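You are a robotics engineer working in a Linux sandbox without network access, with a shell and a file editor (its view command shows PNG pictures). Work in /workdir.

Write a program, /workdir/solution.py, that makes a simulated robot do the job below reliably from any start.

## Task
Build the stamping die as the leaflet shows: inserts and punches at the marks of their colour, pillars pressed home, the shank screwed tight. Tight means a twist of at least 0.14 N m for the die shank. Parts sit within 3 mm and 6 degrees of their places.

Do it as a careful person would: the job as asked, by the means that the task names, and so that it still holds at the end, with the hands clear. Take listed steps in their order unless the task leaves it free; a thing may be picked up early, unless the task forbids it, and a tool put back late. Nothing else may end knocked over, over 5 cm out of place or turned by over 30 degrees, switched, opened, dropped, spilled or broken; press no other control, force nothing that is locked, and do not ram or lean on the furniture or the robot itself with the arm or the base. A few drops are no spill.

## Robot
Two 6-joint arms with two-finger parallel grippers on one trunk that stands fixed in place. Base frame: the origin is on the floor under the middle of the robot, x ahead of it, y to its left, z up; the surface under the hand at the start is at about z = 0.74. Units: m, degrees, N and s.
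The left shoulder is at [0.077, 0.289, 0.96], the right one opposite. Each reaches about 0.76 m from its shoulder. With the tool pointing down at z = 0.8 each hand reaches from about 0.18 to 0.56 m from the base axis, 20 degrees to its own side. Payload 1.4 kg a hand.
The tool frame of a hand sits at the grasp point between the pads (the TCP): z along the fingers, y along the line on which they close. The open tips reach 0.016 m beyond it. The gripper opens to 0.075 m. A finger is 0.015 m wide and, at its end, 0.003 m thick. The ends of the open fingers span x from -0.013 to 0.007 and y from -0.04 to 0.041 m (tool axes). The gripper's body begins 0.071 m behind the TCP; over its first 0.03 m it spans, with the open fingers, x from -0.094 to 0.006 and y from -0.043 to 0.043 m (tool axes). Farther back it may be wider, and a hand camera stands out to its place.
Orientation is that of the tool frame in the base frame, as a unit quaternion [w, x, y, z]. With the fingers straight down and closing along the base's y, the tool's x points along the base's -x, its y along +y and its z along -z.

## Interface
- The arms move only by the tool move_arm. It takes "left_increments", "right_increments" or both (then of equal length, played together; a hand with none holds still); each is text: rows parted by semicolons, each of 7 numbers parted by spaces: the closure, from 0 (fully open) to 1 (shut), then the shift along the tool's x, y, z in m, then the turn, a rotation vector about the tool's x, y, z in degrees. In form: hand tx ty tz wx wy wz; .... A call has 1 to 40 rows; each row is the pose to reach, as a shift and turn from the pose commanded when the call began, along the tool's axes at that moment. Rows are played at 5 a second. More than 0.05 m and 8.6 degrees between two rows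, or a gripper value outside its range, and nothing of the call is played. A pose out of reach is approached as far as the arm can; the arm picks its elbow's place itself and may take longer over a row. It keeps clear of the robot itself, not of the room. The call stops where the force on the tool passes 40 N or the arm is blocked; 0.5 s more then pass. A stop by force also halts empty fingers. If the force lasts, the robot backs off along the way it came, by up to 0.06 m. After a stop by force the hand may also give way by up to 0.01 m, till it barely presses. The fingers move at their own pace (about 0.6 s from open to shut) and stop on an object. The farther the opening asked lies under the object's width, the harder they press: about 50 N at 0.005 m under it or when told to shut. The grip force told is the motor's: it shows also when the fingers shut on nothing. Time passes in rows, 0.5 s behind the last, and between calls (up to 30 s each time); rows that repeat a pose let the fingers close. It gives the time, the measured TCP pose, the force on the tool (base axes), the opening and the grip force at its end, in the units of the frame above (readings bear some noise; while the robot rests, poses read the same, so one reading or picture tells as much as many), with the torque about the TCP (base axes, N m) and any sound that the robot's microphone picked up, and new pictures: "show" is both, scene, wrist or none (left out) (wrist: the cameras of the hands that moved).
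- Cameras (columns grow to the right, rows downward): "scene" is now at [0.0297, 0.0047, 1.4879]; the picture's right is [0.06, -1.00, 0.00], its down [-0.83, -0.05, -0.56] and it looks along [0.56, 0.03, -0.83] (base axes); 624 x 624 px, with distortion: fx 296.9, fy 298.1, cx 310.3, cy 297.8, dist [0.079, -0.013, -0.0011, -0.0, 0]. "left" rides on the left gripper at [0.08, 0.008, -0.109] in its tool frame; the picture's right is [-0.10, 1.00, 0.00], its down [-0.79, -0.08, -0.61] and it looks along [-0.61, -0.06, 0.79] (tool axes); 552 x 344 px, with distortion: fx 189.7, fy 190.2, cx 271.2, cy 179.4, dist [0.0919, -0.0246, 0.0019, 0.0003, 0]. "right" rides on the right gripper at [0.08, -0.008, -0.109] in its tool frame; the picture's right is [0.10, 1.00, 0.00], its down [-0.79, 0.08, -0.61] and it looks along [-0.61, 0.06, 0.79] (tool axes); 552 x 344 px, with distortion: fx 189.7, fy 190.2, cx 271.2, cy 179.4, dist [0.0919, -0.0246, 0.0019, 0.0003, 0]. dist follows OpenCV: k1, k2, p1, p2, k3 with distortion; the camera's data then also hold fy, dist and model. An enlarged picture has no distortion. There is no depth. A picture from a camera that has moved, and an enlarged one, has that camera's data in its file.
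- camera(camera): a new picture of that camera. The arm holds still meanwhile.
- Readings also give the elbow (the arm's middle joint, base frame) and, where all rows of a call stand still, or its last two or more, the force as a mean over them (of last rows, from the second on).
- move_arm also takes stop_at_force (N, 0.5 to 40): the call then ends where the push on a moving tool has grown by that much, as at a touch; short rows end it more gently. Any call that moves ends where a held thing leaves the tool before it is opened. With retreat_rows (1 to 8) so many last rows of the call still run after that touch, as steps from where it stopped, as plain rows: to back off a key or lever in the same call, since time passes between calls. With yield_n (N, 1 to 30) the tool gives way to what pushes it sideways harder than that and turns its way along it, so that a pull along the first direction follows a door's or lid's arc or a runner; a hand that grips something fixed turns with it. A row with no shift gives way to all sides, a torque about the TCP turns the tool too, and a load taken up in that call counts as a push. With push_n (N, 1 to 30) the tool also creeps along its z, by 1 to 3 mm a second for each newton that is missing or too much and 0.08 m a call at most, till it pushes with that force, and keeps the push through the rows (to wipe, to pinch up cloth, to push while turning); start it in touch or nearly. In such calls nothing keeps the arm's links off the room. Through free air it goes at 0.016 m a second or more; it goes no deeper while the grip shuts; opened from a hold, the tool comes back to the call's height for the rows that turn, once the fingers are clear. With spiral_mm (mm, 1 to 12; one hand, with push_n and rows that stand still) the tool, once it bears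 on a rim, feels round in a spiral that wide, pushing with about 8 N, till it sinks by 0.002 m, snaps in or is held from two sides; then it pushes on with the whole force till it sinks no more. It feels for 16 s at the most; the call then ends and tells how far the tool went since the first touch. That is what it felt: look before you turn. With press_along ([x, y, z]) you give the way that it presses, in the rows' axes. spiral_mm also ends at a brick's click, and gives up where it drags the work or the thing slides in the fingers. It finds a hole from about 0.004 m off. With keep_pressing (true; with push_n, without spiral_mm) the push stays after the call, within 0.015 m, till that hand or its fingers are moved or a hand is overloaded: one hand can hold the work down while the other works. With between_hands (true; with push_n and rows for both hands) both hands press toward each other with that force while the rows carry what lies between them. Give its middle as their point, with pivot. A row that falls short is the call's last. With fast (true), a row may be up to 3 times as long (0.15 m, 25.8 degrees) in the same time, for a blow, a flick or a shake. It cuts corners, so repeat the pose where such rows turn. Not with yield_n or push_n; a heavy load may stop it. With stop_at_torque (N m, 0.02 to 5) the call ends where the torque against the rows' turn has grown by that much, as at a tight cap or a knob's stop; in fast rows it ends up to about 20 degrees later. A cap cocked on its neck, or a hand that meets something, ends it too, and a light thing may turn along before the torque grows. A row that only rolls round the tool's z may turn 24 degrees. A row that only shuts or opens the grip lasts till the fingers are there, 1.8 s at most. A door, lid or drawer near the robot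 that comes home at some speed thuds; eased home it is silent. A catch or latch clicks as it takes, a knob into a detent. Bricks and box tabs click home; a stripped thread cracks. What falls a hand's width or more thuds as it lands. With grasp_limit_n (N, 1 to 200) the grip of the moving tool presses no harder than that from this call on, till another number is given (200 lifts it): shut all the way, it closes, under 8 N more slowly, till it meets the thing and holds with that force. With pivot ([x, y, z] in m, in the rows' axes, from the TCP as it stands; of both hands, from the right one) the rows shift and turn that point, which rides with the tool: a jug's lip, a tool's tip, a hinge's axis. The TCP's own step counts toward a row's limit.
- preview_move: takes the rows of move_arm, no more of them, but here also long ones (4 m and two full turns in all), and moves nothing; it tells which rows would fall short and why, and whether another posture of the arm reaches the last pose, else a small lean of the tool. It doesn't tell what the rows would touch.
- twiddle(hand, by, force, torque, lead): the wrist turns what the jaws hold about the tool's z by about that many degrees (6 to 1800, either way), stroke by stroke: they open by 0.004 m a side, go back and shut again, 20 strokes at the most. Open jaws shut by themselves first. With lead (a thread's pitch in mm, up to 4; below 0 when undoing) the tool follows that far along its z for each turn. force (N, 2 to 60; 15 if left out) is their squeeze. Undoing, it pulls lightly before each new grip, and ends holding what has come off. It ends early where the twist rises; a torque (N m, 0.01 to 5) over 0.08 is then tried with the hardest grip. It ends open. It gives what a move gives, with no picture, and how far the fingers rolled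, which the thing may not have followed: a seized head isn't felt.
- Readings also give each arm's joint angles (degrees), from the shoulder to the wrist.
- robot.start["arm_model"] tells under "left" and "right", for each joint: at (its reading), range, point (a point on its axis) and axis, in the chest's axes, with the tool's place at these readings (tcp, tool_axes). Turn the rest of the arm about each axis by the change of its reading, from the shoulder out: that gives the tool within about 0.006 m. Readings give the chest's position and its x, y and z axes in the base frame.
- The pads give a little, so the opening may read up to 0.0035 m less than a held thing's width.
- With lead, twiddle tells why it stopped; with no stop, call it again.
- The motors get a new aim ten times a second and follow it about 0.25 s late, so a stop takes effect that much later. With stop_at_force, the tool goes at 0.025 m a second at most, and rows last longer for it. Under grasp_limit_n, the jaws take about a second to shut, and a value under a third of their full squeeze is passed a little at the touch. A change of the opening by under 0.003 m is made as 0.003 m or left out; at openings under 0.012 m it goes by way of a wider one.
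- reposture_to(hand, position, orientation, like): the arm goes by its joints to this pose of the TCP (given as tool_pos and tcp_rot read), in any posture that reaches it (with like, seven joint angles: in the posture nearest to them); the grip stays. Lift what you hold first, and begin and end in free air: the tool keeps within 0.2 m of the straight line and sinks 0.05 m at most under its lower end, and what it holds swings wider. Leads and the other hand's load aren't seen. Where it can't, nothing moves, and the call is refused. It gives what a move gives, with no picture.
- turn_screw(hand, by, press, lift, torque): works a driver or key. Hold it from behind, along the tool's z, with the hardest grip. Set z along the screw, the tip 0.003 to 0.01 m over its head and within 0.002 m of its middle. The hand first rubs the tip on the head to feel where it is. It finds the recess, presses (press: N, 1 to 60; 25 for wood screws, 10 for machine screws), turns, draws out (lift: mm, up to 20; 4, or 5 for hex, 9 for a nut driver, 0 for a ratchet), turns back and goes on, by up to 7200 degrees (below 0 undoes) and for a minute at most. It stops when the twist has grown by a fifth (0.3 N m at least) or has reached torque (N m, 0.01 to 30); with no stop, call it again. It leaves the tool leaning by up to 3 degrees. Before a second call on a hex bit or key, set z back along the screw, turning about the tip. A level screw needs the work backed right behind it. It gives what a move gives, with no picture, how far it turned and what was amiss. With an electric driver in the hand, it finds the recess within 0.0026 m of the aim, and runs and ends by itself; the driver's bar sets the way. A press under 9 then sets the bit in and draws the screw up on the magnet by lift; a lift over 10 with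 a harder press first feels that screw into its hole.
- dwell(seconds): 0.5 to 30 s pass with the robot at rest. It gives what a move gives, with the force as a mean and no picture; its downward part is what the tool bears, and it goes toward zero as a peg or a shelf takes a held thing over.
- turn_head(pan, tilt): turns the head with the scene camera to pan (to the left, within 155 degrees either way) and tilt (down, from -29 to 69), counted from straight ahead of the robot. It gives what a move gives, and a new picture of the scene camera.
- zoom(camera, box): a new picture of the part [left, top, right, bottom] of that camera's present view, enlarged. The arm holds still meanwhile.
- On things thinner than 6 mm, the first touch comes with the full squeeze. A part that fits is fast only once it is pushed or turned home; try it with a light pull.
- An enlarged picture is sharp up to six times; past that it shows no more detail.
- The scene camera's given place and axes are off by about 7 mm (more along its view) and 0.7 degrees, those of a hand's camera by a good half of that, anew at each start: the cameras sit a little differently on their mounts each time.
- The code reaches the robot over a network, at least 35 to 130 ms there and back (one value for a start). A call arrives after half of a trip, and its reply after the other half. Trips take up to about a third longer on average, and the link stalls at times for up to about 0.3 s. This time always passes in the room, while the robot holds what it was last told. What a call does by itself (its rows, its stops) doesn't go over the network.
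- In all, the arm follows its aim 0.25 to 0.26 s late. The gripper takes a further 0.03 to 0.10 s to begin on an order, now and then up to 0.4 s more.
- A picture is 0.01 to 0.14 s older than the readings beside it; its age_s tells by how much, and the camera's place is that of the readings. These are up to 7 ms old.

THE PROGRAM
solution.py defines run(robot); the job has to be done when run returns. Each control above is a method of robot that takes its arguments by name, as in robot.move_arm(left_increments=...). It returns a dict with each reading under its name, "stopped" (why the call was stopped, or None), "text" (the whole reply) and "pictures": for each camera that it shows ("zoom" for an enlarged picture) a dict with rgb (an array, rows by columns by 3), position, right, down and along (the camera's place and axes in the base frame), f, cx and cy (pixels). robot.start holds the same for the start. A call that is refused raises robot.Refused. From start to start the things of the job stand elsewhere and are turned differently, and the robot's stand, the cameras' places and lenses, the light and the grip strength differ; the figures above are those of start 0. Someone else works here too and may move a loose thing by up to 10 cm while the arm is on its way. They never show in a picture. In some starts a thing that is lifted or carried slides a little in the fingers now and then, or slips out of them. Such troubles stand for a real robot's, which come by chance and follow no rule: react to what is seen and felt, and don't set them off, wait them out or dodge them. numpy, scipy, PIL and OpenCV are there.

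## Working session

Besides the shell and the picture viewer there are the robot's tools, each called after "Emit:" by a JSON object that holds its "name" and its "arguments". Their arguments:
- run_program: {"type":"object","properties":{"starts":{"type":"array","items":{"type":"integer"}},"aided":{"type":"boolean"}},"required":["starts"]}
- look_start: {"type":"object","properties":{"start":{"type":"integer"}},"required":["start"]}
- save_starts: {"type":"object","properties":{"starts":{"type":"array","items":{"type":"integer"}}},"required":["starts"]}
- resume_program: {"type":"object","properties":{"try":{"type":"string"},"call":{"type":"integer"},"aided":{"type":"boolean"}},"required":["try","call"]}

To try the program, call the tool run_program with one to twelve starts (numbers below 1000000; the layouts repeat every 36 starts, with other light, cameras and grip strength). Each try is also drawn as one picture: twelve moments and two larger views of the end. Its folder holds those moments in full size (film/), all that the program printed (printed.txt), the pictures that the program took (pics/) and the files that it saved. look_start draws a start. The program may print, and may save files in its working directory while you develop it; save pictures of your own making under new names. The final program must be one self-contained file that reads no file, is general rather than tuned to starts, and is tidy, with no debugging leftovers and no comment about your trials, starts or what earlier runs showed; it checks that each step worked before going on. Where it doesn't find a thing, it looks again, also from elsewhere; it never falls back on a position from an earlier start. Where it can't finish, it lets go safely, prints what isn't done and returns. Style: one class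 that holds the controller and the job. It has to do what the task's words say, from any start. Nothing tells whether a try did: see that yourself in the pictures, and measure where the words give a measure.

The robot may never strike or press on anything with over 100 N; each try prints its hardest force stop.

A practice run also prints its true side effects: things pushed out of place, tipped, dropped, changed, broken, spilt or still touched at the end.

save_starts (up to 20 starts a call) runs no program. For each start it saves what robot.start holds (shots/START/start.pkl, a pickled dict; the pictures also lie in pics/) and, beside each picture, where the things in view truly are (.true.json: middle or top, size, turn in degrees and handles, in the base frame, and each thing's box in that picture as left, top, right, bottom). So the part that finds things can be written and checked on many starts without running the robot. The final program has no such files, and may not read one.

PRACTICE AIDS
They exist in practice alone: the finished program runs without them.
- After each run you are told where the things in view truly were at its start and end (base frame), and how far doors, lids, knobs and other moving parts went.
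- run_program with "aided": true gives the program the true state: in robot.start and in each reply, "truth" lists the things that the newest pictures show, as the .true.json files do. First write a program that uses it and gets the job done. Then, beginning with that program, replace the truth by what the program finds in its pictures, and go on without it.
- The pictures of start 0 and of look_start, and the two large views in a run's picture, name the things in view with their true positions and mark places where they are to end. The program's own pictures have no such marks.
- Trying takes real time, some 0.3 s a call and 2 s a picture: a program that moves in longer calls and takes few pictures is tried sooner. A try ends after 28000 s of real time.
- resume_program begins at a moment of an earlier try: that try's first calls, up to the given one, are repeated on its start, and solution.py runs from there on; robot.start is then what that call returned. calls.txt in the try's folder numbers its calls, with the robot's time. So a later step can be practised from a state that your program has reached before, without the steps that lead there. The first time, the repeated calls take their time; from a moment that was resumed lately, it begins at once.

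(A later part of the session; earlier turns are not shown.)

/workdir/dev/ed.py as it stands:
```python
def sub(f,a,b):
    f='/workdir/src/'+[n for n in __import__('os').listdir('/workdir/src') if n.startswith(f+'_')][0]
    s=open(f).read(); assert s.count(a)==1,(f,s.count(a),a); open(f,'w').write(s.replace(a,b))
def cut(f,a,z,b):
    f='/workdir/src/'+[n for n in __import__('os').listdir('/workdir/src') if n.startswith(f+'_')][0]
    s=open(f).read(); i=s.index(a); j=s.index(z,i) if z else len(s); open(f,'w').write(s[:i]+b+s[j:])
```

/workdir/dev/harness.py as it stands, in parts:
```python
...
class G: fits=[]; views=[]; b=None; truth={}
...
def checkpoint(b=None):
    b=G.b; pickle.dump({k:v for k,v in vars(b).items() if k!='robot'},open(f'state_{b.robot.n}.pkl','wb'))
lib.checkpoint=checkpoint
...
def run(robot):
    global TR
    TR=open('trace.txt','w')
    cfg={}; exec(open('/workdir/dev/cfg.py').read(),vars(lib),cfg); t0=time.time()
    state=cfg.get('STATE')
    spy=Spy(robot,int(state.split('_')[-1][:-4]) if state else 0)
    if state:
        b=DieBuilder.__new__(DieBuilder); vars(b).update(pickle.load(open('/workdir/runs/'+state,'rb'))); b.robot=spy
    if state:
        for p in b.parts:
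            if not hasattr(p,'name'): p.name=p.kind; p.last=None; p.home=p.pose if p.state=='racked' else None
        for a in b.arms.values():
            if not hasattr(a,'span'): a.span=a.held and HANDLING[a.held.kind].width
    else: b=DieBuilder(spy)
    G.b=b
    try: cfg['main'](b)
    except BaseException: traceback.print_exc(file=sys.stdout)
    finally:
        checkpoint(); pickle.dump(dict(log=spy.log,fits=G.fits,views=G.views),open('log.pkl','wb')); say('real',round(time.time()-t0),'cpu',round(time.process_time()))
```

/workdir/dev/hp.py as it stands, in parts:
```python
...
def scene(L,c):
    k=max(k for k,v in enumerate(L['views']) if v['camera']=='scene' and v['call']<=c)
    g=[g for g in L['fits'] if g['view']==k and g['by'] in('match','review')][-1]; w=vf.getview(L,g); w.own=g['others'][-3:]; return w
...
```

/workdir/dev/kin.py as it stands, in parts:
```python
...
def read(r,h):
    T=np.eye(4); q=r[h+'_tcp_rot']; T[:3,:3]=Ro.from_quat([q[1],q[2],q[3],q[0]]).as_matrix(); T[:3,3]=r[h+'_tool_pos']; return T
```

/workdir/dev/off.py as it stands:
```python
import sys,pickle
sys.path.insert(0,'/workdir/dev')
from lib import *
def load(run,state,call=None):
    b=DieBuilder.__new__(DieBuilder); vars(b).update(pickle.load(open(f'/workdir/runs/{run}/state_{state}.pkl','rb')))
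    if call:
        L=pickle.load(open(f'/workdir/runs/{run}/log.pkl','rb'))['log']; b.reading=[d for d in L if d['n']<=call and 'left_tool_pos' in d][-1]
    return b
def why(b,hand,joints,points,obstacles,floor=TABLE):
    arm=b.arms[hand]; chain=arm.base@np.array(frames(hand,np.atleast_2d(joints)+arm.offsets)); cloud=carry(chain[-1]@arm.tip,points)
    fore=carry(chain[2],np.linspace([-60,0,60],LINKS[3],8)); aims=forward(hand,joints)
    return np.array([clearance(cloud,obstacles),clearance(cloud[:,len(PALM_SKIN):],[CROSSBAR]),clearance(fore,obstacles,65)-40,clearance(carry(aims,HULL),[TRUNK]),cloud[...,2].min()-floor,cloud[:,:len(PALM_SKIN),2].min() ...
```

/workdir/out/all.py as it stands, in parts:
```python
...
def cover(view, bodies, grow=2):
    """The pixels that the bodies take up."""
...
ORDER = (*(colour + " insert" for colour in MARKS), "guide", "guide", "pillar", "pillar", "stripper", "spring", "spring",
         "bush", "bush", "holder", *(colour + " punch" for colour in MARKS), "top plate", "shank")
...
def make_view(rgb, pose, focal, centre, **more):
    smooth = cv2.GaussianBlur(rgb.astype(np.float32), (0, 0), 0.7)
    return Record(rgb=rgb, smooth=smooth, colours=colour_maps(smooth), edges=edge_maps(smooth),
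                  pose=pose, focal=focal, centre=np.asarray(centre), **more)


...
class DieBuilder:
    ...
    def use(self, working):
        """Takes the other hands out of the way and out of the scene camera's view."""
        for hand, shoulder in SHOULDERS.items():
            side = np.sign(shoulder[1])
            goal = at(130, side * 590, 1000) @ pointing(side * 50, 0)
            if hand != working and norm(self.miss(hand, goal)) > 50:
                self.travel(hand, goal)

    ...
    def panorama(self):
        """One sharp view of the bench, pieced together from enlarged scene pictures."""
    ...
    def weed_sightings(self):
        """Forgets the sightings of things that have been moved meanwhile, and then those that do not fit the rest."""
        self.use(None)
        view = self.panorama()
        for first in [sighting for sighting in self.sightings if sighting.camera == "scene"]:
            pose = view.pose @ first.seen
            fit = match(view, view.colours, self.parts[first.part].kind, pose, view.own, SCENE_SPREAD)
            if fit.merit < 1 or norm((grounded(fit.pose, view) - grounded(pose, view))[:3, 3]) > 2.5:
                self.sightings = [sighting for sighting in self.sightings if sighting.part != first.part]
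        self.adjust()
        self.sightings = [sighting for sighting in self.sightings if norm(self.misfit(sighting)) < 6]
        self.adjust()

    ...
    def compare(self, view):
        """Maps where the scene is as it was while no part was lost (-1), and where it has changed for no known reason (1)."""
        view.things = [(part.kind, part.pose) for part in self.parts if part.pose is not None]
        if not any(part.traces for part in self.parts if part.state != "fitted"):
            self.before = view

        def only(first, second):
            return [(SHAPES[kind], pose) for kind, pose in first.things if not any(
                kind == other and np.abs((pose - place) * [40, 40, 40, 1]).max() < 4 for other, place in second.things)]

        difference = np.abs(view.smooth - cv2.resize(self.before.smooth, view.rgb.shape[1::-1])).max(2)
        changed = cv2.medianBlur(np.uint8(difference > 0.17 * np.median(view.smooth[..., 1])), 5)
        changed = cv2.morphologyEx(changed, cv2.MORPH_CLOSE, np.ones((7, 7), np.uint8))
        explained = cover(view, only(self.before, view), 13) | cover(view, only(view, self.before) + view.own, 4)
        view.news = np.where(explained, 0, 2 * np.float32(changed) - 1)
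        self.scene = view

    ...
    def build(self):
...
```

View /workdir/out/m.png

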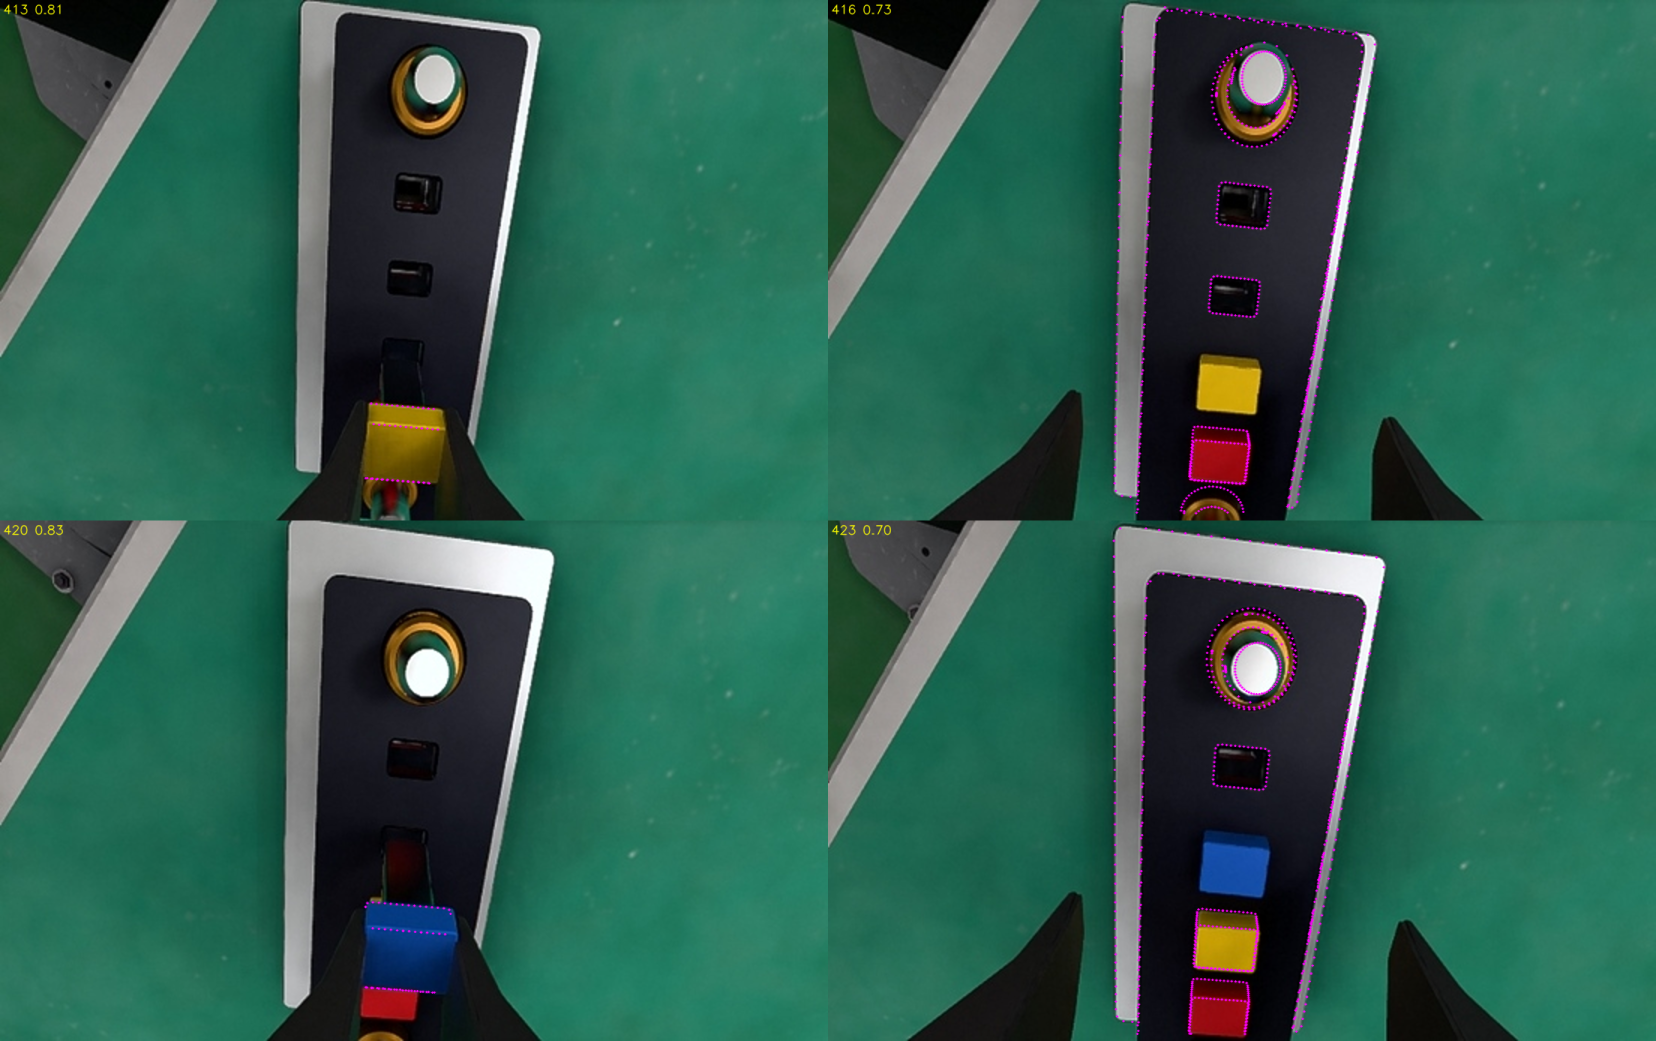

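```bash
cd /workdir; rm runs/054_start88/state_* runs/054_start161/state_*; cd dev; cat > e17.py <<'E'
from ed import *
sub('e','''        view.things = [(part.kind, part.pose) for part in self.parts if part.pose is not None]
        if not any(part.traces for part in self.parts if part.state != "fitted"):
            self.before = view
''','''        now = Record(smooth=view.smooth, things=[(part.kind, part.pose) for part in self.parts if part.pose is not None])
        if not any(part.traces for part in self.parts if part.state != "fitted"):
            self.before = now
''')
sub('e','cover(view, only(self.before, view), 13) | cover(view, only(view, self.before) + view.own, 4)','cover(view, only(self.before, now), 13) | cover(view, only(now, self.before) + view.own, 4)')
sub('h','''        self.use(None)
        view = self.panorama()
''','''        self.use(None)
        self.scene = None
        view = self.panorama()
''')
E
python3 e17.py
python3 - <<'E'
s=open('/workdir/dev/harness.py').read()
s=s.replace("""b=G.b; pickle.dump({k:v for k,v in vars(b).items() if k!='robot'},open(f'state_{b.robot.n}.pkl','wb'))""","""b=G.b; d={k:v for k,v in vars(b).items() if k!='robot'}
    if b.scene is not None: d['scene']=Record(**{k:(v.astype(np.int8) if k=='news' else v) for k,v in vars(b.scene).items() if k not in('smooth','colours','edges','soft','no')})
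    if b.before is not None: d['before']=Record(smooth=b.before.smooth.round().astype(np.uint8),things=b.before.things)
    pickle.dump(d,open(f'state_{b.robot.n}.pkl','wb'))""")
s=s.replace("b.robot=spy\n","b.robot=spy; inflate(b)\n")
open('/workdir/dev/harness.py','w').write(s)
open('/workdir/dev/lib.py','a').write('''def inflate(b):
    if getattr(b,'scene',None) is not None and not hasattr(b.scene,'smooth'):
        b.scene=make_view(**vars(b.scene)); b.scene.news=b.scene.news.astype(np.float32); b.before.smooth=b.before.smooth.astype(np.float32)
''')
s=open('/workdir/dev/off.py').read()
s=s.replace("    if call:","    inflate(b)\n    if call:"); open('/workdir/dev/off.py','w').write(s)
E
cat > cfg.py <<'E'
def main(b):
    names=list(dict.fromkeys(ORDER))
    G.drops={str(n):str(G.rng.choice(['any','any','on','edge'])) for n in G.rng.choice(names,6,replace=False)}
    print('drops',G.drops)
    b.build()
E
python3 lib.py; grep -n "self.scene\b" /workdir/src/*.py | cut -c1-150
```

```text
/workdir/src/d_robot.py:189:        self.mat, self.clutter, self.before, self.scene = None, None, None, None
/workdir/src/e_look.py:51:        if view is self.scene:
/workdir/src/e_look.py:281:        self.scene = view
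/workdir/src/e_look.py:336:        view, cloud = self.scene, carry(pose, skin(SHAPES[kind], 7))
/workdir/src/e_look.py:343:        view, places = self.scene, []
/workdir/src/e_look.py:392:        if view is self.scene:
/workdir/src/e_look.py:425:        wider = sights + [self.sight(self.scene, part)]
/workdir/src/h_run.py:6:        self.scene = None
```

```bash
cd /workdir/dev; python3 - <<'E'
from ed import *
sub('h','''        self.scene = None
''','')
E
python3 lib.py
```

```text
(no output)
```

Emit:
{"name": "run_program", "arguments": {"starts": [87,121,147,181,110,118,119,122], "aided": true}}

```text
start 87: the program ran to its end; ended at 500 s after 233 calls; force stops 0; side effects: none; picture: runs/055_start87/film.png
truly, at the start (base frame, m): die shoe middle [0.491, 0.165, 0.752], turned 173.0 degrees; strip guide middle [0.626, 0.481, 0.754], turned -167.0 degrees; die spring middle [0.573, -0.047, 0.756], turned -122.0 degrees; bronze bush middle [0.395, -0.106, 0.751], turned 148.0 degrees; strip guide middle [0.4, 0.058, 0.754], turned -158.0 degrees; die spring middle [0.339, -0.214, 0.756], turned 106.0 degrees; bronze bush middle [0.654, -0.246, 0.751], turned -17.0 degrees; pilot insert middle [0.332, -0.108, 0.752], turned -100.0 degrees; pilot punch middle [0.54, -0.282, 0.778], turned -90.0 degrees; slot insert middle [0.475, -0.053, 0.752], turned -20.0 degrees; slot punch middle [0.54, -0.199, 0.779], turned -90.0 degrees; form insert middle [0.44, -0.196, 0.752], turned 151.0 degrees; form punch middle [0.54, -0.324, 0.778], turned -90.0 degrees; parting insert middle [0.459, -0.103, 0.752], turned -136.0 degrees; parting punch middle [0.54, -0.24, 0.778], turned -90.0 degrees; stripper plate middle [0.306, 0.373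, 0.745], turned -68.0 degrees
truly, at the end (base frame, m): die shoe middle [0.492, 0.165, 0.752], turned 173.0 degrees; strip guide middle [0.626, 0.481, 0.754], turned -167.0 degrees; die spring middle [0.573, -0.047, 0.756], turned -122.0 degrees; bronze bush middle [0.395, -0.106, 0.751], turned 148.0 degrees; strip guide middle [0.462, 0.159, 0.769], turned -150.0 degrees; die spring middle [0.339, -0.214, 0.756], turned 106.0 degrees; bronze bush middle [0.654, -0.246, 0.751], turned -17.0 degrees; pilot insert middle [0.332, -0.108, 0.752], turned -100.0 degrees; pilot punch middle [0.54, -0.282, 0.778], turned -90.0 degrees; slot insert middle [0.475, -0.053, 0.752], turned -20.0 degrees; slot punch middle [0.54, -0.199, 0.779], turned -90.0 degrees; form insert middle [0.44, -0.196, 0.752], turned 151.0 degrees; form punch middle [0.54, -0.324, 0.778], turned -90.0 degrees; parting insert middle [0.459, -0.103, 0.752], turned -136.0 degrees; parting punch middle [0.54, -0.24, 0.778], turned -90.0 degrees; stripper plate middle [0.306, 0.373, 0.745], turned -68.0 degrees
drops {'red punch': 'on', 'top plate': 'any', 'red insert': 'any', 'guide': 'on', 'blue insert': 'any', 'shank': 'any'}
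Not done: placing the shoe, red insert, yellow insert, blue insert, grey insert, guide, guide, pillar, pillar, stripper, spring, spring, bush, bush, holder, red punch, yellow punch, blue punch, grey punch, top plate, shank, tightening the shank
[233 t500 f408] real 385 cpu 78

start 121: the program ran to its end; ended at 1767 s after 800 calls; force stops 0; side effects: none; picture: runs/055_start121/film.png
truly, at the start (base frame, m): die shoe middle [0.246, 0.145, 0.752], turned 79.0 degrees; strip guide middle [0.35, 0.532, 0.754], turned -169.0 degrees; die spring middle [0.49, 0.165, 0.756], turned 51.0 degrees; bronze bush middle [0.552, -0.33, 0.751], turned -15.0 degrees; strip guide middle [0.551, 0.548, 0.754], turned -7.0 degrees; die spring middle [0.27, -0.198, 0.756], turned 118.0 degrees; bronze bush middle [0.411, 0.065, 0.751], turned -147.0 degrees; pilot insert middle [0.281, -0.134, 0.752], turned -40.0 degrees; pilot punch middle [0.49, -0.182, 0.778], turned -90.0 degrees; slot insert middle [0.337, -0.081, 0.752], turned 33.0 degrees; slot punch middle [0.49, -0.099, 0.779], turned -90.0 degrees; form insert middle [0.379, -0.233, 0.752], turned -6.0 degrees; form punch middle [0.49, -0.224, 0.778], turned -90.0 degrees; parting insert middle [0.313, 0.005, 0.752], turned 35.0 degrees; parting punch middle [0.49, -0.14, 0.778], turned -90.0 degrees; stripper plate middle [0.455, 0.288, 0.745], turned -16.0 degrees
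truly, at the end (base frame, m): die shoe middle [0.281, 0.063, 0.752], turned 78.0 degrees; strip guide middle [0.303, 0.059, 0.762], turned 78.0 degrees; die spring middle [0.268, -0.002, 0.802], turned 15.0 degrees; bronze bush middle [0.294, 0.127, 0.829], turned 49.0 degrees; strip guide middle [0.26, 0.068, 0.762], turned -102.0 degrees; die spring middle [0.294, 0.128, 0.802], turned 152.0 degrees; bronze bush middle [0.268, -0.002, 0.829], turned -170.0 degrees; pilot insert middle [0.274, 0.025, 0.76], turned 78.0 degrees; pilot punch middle [0.22, 0.056, 0.748], turned -17.0 degrees; slot insert middle [0.279, 0.05, 0.76], turned 78.0 degrees; slot punch middle [0.49, -0.099, 0.779], turned -90.0 degrees; form insert middle [0.284, 0.076, 0.76], turned 79.0 degrees; form punch middle [0.49, -0.224, 0.778], turned -90.0 degrees; parting insert middle [0.289, 0.101, 0.76], turned 78.0 degrees; parting punch middle [0.49, -0.14, 0.778], turned -90.0 degrees; stripper plate middle [0.281, 0.062, 0.781], turned -102.0 degrees
drops {'red punch': 'on', 'blue punch': 'on', 'red insert': 'edge', 'grey insert': 'edge', 'grey punch': 'any', 'yellow punch': 'any'}
Not done: red punch, yellow punch, blue punch, grey punch, top plate, shank, tightening the shank
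[800 t1767 f2017] real 1219 cpu 341

start 147: the program did not end by itself; ended at 450 s after 218 calls; force stops 0; side effects: none; picture: runs/055_start147/film.png
truly, at the start (base frame, m): die shoe middle [0.454, -0.01, 0.752], turned -83.0 degrees; strip guide middle [0.446, 0.175, 0.754], turned 155.0 degrees; die spring middle [0.626, -0.225, 0.756], turned 119.0 degrees; bronze bush middle [0.622, -0.336, 0.751], turned 124.0 degrees; strip guide middle [0.582, 0.358, 0.754], turned 50.0 degrees; die spring middle [0.277, -0.053, 0.756], turned 137.0 degrees; bronze bush middle [0.236, -0.373, 0.751], turned -6.0 degrees; pilot insert middle [0.268, -0.186, 0.752], turned 170.0 degrees; pilot punch middle [0.49, -0.332, 0.778], turned -90.0 degrees; slot insert middle [0.385, -0.161, 0.752], turned -89.0 degrees; slot punch middle [0.49, -0.249, 0.779], turned -90.0 degrees; form insert middle [0.287, -0.31, 0.752], turned 125.0 degrees; form punch middle [0.49, -0.374, 0.778], turned -90.0 degrees; parting insert middle [0.423, -0.223, 0.752], turned 49.0 degrees; parting punch middle [0.49, -0.29, 0.778], turned -90.0 degrees; stripper plate middle [0.296, 0.107, 0.745], turned -64.0 degrees
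truly, at the end (base frame, m): die shoe middle [0.366, 0.002, 0.752], turned -83.0 degrees; strip guide middle [0.365, 0.021, 0.787], turned 106.0 degrees; die spring middle [0.626, -0.225, 0.756], turned 119.0 degrees; bronze bush middle [0.622, -0.336, 0.751], turned 124.0 degrees; strip guide middle [0.582, 0.358, 0.754], turned 50.0 degrees; die spring middle [0.277, -0.053, 0.756], turned 137.0 degrees; bronze bush middle [0.236, -0.373, 0.751], turned -6.0 degrees; pilot insert middle [0.361, 0.041, 0.76], turned -82.0 degrees; pilot punch middle [0.49, -0.332, 0.778], turned -90.0 degrees; slot insert middle [0.365, 0.015, 0.76], turned -83.0 degrees; slot punch middle [0.49, -0.249, 0.778], turned -90.0 degrees; form insert middle [0.368, -0.011, 0.76], turned -83.0 degrees; form punch middle [0.49, -0.374, 0.778], turned -90.0 degrees; parting insert middle [0.371, -0.036, 0.76], turned -83.0 degrees; parting punch middle [0.49, -0.29, 0.778], turned -90.0 degrees; stripper plate middle [0.447, 0.232, 0.745], turned -8.0 degrees
drops {'stripper': 'edge', 'pillar': 'edge', 'blue punch': 'any', 'top plate': 'edge', 'yellow punch': 'any', 'guide': 'any'}

start 181: the program ran to its end; ended at 1801 s after 942 calls; force stops 0; side effects: none; picture: runs/055_start181/film.png
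truly, at the start (base frame, m): die shoe middle [0.322, 0.267, 0.752], turned -132.0 degrees; strip guide middle [0.662, 0.494, 0.754], turned 152.0 degrees; die spring middle [0.409, -0.076, 0.756], turned 137.0 degrees; bronze bush middle [0.42, -0.208, 0.751], turned 131.0 degrees; strip guide middle [0.485, 0.233, 0.754], turned 100.0 degrees; die spring middle [0.562, -0.047, 0.756], turned -124.0 degrees; bronze bush middle [0.31, -0.103, 0.751], turned -151.0 degrees; pilot insert middle [0.276, 0.006, 0.752], turned 126.0 degrees; pilot punch middle [0.49, -0.132, 0.778], turned -90.0 degrees; slot insert middle [0.303, 0.081, 0.752], turned -50.0 degrees; slot punch middle [0.49, -0.049, 0.779], turned -90.0 degrees; form insert middle [0.562, -0.13, 0.752], turned -32.0 degrees; form punch middle [0.49, -0.174, 0.778], turned -90.0 degrees; parting insert middle [0.411, 0.04, 0.752], turned 51.0 degrees; parting punch middle [0.49, -0.09, 0.778], turned -90.0 degrees; stripper plate middle [0.249, 0.51, 0.745], turned -75.0 degrees
truly, at the end (base frame, m): die shoe middle [0.303, 0.052, 0.752], turned -132.0 degrees; strip guide middle [0.319, 0.037, 0.762], turned 48.0 degrees; die spring middle [0.347, 0.101, 0.802], turned 168.0 degrees; bronze bush middle [0.259, 0.003, 0.829], turned 88.0 degrees; strip guide middle [0.286, 0.067, 0.762], turned 48.0 degrees; die spring middle [0.26, 0.003, 0.802], turned -113.0 degrees; bronze bush middle [0.347, 0.1, 0.829], turned -173.0 degrees; pilot insert middle [0.329, 0.081, 0.76], turned -132.0 degrees; pilot punch middle [0.329, 0.08, 0.81], turned -132.0 degrees; slot insert middle [0.312, 0.062, 0.76], turned -131.0 degrees; slot punch middle [0.312, 0.061, 0.81], turned -132.0 degrees; form insert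 middle [0.294, 0.043, 0.76], turned 48.0 degrees; form punch middle [0.294, 0.041, 0.81], turned -132.0 degrees; parting insert middle [0.277, 0.023, 0.76], turned 48.0 degrees; parting punch middle [0.276, 0.022, 0.81], turned -132.0 degrees; stripper plate middle [0.303, 0.052, 0.781], turned 48.0 degrees
drops {'guide': 'any', 'bush': 'on', 'blue insert': 'any', 'red punch': 'any', 'pillar': 'edge', 'spring': 'edge'}
The die is built.
[942 t1801 f701] real 1302 cpu 126

start 110: the program ran to its end; ended at 2049 s after 1061 calls; force stops 0; side effects: none; picture: runs/055_start110/film.png
truly, at the start (base frame, m): die shoe middle [0.394, -0.091, 0.752], turned -152.0 degrees; strip guide middle [0.367, 0.328, 0.754], turned 21.0 degrees; die spring middle [0.212, -0.097, 0.756], turned 116.0 degrees; bronze bush middle [0.534, -0.489, 0.751], turned -148.0 degrees; strip guide middle [0.517, 0.379, 0.754], turned 35.0 degrees; die spring middle [0.186, -0.377, 0.756], turned 72.0 degrees; bronze bush middle [0.361, -0.235, 0.751], turned -85.0 degrees; pilot insert middle [0.29, -0.342, 0.752], turned 110.0 degrees; pilot punch middle [0.44, -0.382, 0.778], turned -90.0 degrees; slot insert middle [0.174, -0.193, 0.752], turned -74.0 degrees; slot punch middle [0.44, -0.299, 0.779], turned -90.0 degrees; form insert middle [0.291, -0.29, 0.752], turned -144.0 degrees; form punch middle [0.44, -0.424, 0.778], turned -90.0 degrees; parting insert middle [0.236, -0.314, 0.752], turned 97.0 degrees; parting punch middle [0.44, -0.34, 0.778], turned -90.0 degrees; stripper plate middle [0.214, 0.161, 0.745], turned 72.0 degrees
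truly, at the end (base frame, m): die shoe middle [0.352, -0.039, 0.752], turned -152.0 degrees; strip guide middle [0.341, -0.019, 0.762], turned 28.0 degrees; die spring middle [0.41, -0.008, 0.802], turned -61.0 degrees; bronze bush middle [0.294, -0.069, 0.829], turned 174.0 degrees; strip guide middle [0.362, -0.058, 0.762], turned 28.0 degrees; die spring middle [0.293, -0.069, 0.802], turned 174.0 degrees; bronze bush middle [0.41, -0.008, 0.829], turned -59.0 degrees; pilot insert middle [0.386, -0.021, 0.76], turned -153.0 degrees; pilot punch middle [0.387, -0.02, 0.81], turned 28.0 degrees; slot insert middle [0.363, -0.032, 0.76], turned -152.0 degrees; slot punch middle [0.363, -0.032, 0.81], turned -154.0 degrees; form insert middle [0.34, -0.045, 0.76], turned -152.0 degrees; form punch middle [0.34, -0.044, 0.81], turned 27.0 degrees; parting insert middle [0.317, -0.057, 0.76], turned -152.0 degrees; parting punch middle [0.317, -0.056, 0.81], turned 27.0 degrees; stripper plate middle [0.352, -0.039, 0.781], turned 27.0 degrees
drops {'yellow insert': 'edge', 'grey insert': 'any', 'blue insert': 'on', 'guide': 'edge', 'blue punch': 'on', 'stripper': 'on'}
The die is built.
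[1061 t2049 f1095] real 1544 cpu 285

start 118: the program ran to its end; ended at 3473 s after 1500 calls; force stops 0; side effects: pd top on the floor; picture: runs/055_start118/film.png
truly, at the start (base frame, m): die shoe middle [0.333, 0.19, 0.752], turned 90.0 degrees; strip guide middle [0.579, 0.373, 0.754], turned -100.0 degrees; die spring middle [0.558, 0.143, 0.756], turned -74.0 degrees; bronze bush middle [0.333, 0.033, 0.751], turned 74.0 degrees; strip guide middle [0.518, 0.266, 0.754], turned -40.0 degrees; die spring middle [0.601, 0.024, 0.756], turned -65.0 degrees; bronze bush middle [0.568, 0.074, 0.751], turned -73.0 degrees; pilot insert middle [0.316, -0.072, 0.752], turned 85.0 degrees; pilot punch middle [0.49, -0.132, 0.778], turned -90.0 degrees; slot insert middle [0.422, 0.124, 0.752], turned 11.0 degrees; slot punch middle [0.49, -0.049, 0.779], turned -90.0 degrees; form insert middle [0.38, -0.116, 0.752], turned -131.0 degrees; form punch middle [0.49, -0.174, 0.778], turned -90.0 degrees; parting insert middle [0.404, -0.004, 0.752], turned -31.0 degrees; parting punch middle [0.49, -0.09, 0.778], turned -90.0 degrees; stripper plate middle [0.33, 0.489, 0.745], turned 96.0 degrees
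truly, at the end (base frame, m): die shoe middle [0.317, 0.04, 0.752], turned 91.0 degrees; strip guide middle [0.295, 0.039, 0.762], turned -89.0 degrees; die spring middle [0.317, -0.026, 0.802], turned -118.0 degrees; bronze bush middle [0.317, -0.027, 0.829], turned 95.0 degrees; strip guide middle [0.339, 0.04, 0.762], turned -89.0 degrees; die spring middle [0.316, 0.106, 0.802], turned -109.0 degrees; bronze bush middle [0.317, 0.105, 0.829], turned -88.0 degrees; pilot insert middle [0.318, 0.001, 0.76], turned 91.0 degrees; pilot punch middle [0.317, 0.0, 0.81], turned 90.0 degrees; slot insert middle [0.317, 0.027, 0.76], turned -90.0 degrees; slot punch middle [0.317, 0.027, 0.81], turned -90.0 degrees; form insert middle [0.317, 0.053, 0.76], turned 91.0 degrees; form punch middle [0.317, 0.052, 0.81], turned -90.0 degrees; parting insert middle [0.316, 0.079, 0.76], turned -89.0 degrees; parting punch middle [0.317, 0.078, 0.81], turned -90.0 degrees; stripper plate middle [0.317, 0.039, 0.781], turned -90.0 degrees
drops {'blue insert': 'any', 'top plate': 'any', 'red punch': 'edge', 'blue punch': 'edge', 'holder': 'any', 'red insert': 'any'}
Not done: top plate, shank, tightening the shank
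[1500 t3473 f1658] real 2173 cpu 317

start 119: the program ran to its end; ended at 2199 s after 1104 calls; force stops 0; side effects: none; picture: runs/055_start119/film.png
truly, at the start (base frame, m): die shoe middle [0.512, 0.193, 0.752], turned -76.0 degrees; strip guide middle [0.519, 0.515, 0.754], turned 11.0 degrees; die spring middle [0.379, 0.111, 0.756], turned 42.0 degrees; bronze bush middle [0.634, -0.387, 0.751], turned 127.0 degrees; strip guide middle [0.532, 0.328, 0.754], turned -10.0 degrees; die spring middle [0.271, -0.156, 0.756], turned -149.0 degrees; bronze bush middle [0.291, 0.035, 0.751], turned 130.0 degrees; pilot insert middle [0.218, -0.158, 0.752], turned -56.0 degrees; pilot punch middle [0.49, -0.232, 0.778], turned -90.0 degrees; slot insert middle [0.395, -0.037, 0.752], turned 1.0 degrees; slot punch middle [0.49, -0.149, 0.779], turned -90.0 degrees; form insert middle [0.407, -0.274, 0.752], turned 69.0 degrees; form punch middle [0.49, -0.274, 0.778], turned -90.0 degrees; parting insert middle [0.395, -0.179, 0.752], turned 130.0 degrees; parting punch middle [0.49, -0.19, 0.778], turned -90.0 degrees; stripper plate middle [0.217, 0.371, 0.745], turned -95.0 degrees
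truly, at the end (base frame, m): die shoe middle [0.341, 0.009, 0.752], turned -77.0 degrees; strip guide middle [0.363, 0.014, 0.762], turned -77.0 degrees; die spring middle [0.327, 0.073, 0.802], turned 6.0 degrees; bronze bush middle [0.356, -0.056, 0.829], turned -176.0 degrees; strip guide middle [0.32, 0.004, 0.762], turned -77.0 degrees; die spring middle [0.356, -0.056, 0.802], turned -140.0 degrees; bronze bush middle [0.326, 0.073, 0.829], turned 83.0 degrees; pilot insert middle [0.333, 0.047, 0.76], turned 103.0 degrees; pilot punch middle [0.331, 0.047, 0.81], turned 103.0 degrees; slot insert middle [0.338, 0.021, 0.76], turned 102.0 degrees; slot punch middle [0.337, 0.02, 0.81], turned 103.0 degrees; form insert middle [0.344, -0.004, 0.76], turned -77.0 degrees; form punch middle [0.343, -0.005, 0.81], turned -77.0 degrees; parting insert middle [0.35, -0.03, 0.76], turned -78.0 degrees; parting punch middle [0.349, -0.03, 0.81], turned 103.0 degrees; stripper plate middle [0.341, 0.008, 0.781], turned 103.0 degrees
drops {'grey insert': 'any', 'red punch': 'any', 'bush': 'any', 'blue insert': 'on', 'grey punch': 'on', 'yellow punch': 'any'}
The die is built.
[1104 t2199 f1037] real 1675 cpu 396

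start 122: the program ran to its end; ended at 2266 s after 1129 calls; force stops 0; side effects: none; picture: runs/055_start122/film.png
truly, at the start (base frame, m): die shoe middle [0.386, 0.113, 0.752], turned -85.0 degrees; strip guide middle [0.51, 0.392, 0.754], turned -106.0 degrees; die spring middle [0.344, -0.35, 0.756], turned 68.0 degrees; bronze bush middle [0.231, 0.127, 0.751], turned 178.0 degrees; strip guide middle [0.672, 0.428, 0.754], turned 151.0 degrees; die spring middle [0.229, -0.369, 0.756], turned -14.0 degrees; bronze bush middle [0.337, -0.086, 0.751], turned 78.0 degrees; pilot insert middle [0.397, -0.213, 0.752], turned 116.0 degrees; pilot punch middle [0.49, -0.232, 0.778], turned -90.0 degrees; slot insert middle [0.285, 0.003, 0.752], turned 56.0 degrees; slot punch middle [0.49, -0.149, 0.779], turned -90.0 degrees; form insert middle [0.248, -0.248, 0.752], turned 146.0 degrees; form punch middle [0.49, -0.274, 0.778], turned -90.0 degrees; parting insert middle [0.269, -0.109, 0.752], turned -6.0 degrees; parting punch middle [0.49, -0.19, 0.778], turned -90.0 degrees; stripper plate middle [0.262, 0.422, 0.745], turned -100.0 degrees
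truly, at the end (base frame, m): die shoe middle [0.372, 0.028, 0.752], turned -77.0 degrees; strip guide middle [0.351, 0.023, 0.762], turned 103.0 degrees; die spring middle [0.356, 0.092, 0.802], turned 137.0 degrees; bronze bush middle [0.387, -0.036, 0.829], turned -17.0 degrees; strip guide middle [0.394, 0.033, 0.762], turned 103.0 degrees; bronze bush middle [0.356, 0.092, 0.829], turned 154.0 degrees; pilot insert middle [0.363, 0.066, 0.76], turned -76.0 degrees; pilot punch middle [0.362, 0.066, 0.81], turned 105.0 degrees; slot insert middle [0.369, 0.041, 0.76], turned -77.0 degrees; slot punch middle [0.368, 0.04, 0.81], turned -77.0 degrees; form insert middle [0.375, 0.016, 0.76], turned 103.0 degrees; form punch middle [0.375, 0.014, 0.81], turned 104.0 degrees; parting insert middle [0.381, -0.009, 0.76], turned -77.0 degrees; parting punch middle [0.381, -0.011, 0.81], turned -77.0 degrees; stripper plate middle [0.372, 0.028, 0.781], turned 103.0 degrees; punch plate middle [0.372, 0.028, 0.827], turned -76.0 degrees
drops {'blue insert': 'any', 'guide': 'any', 'blue punch': 'on', 'red punch': 'on', 'grey punch': 'on', 'bush': 'edge'}
The die is built.
[1129 t2266 f1065] real 1562 cpu 256
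```

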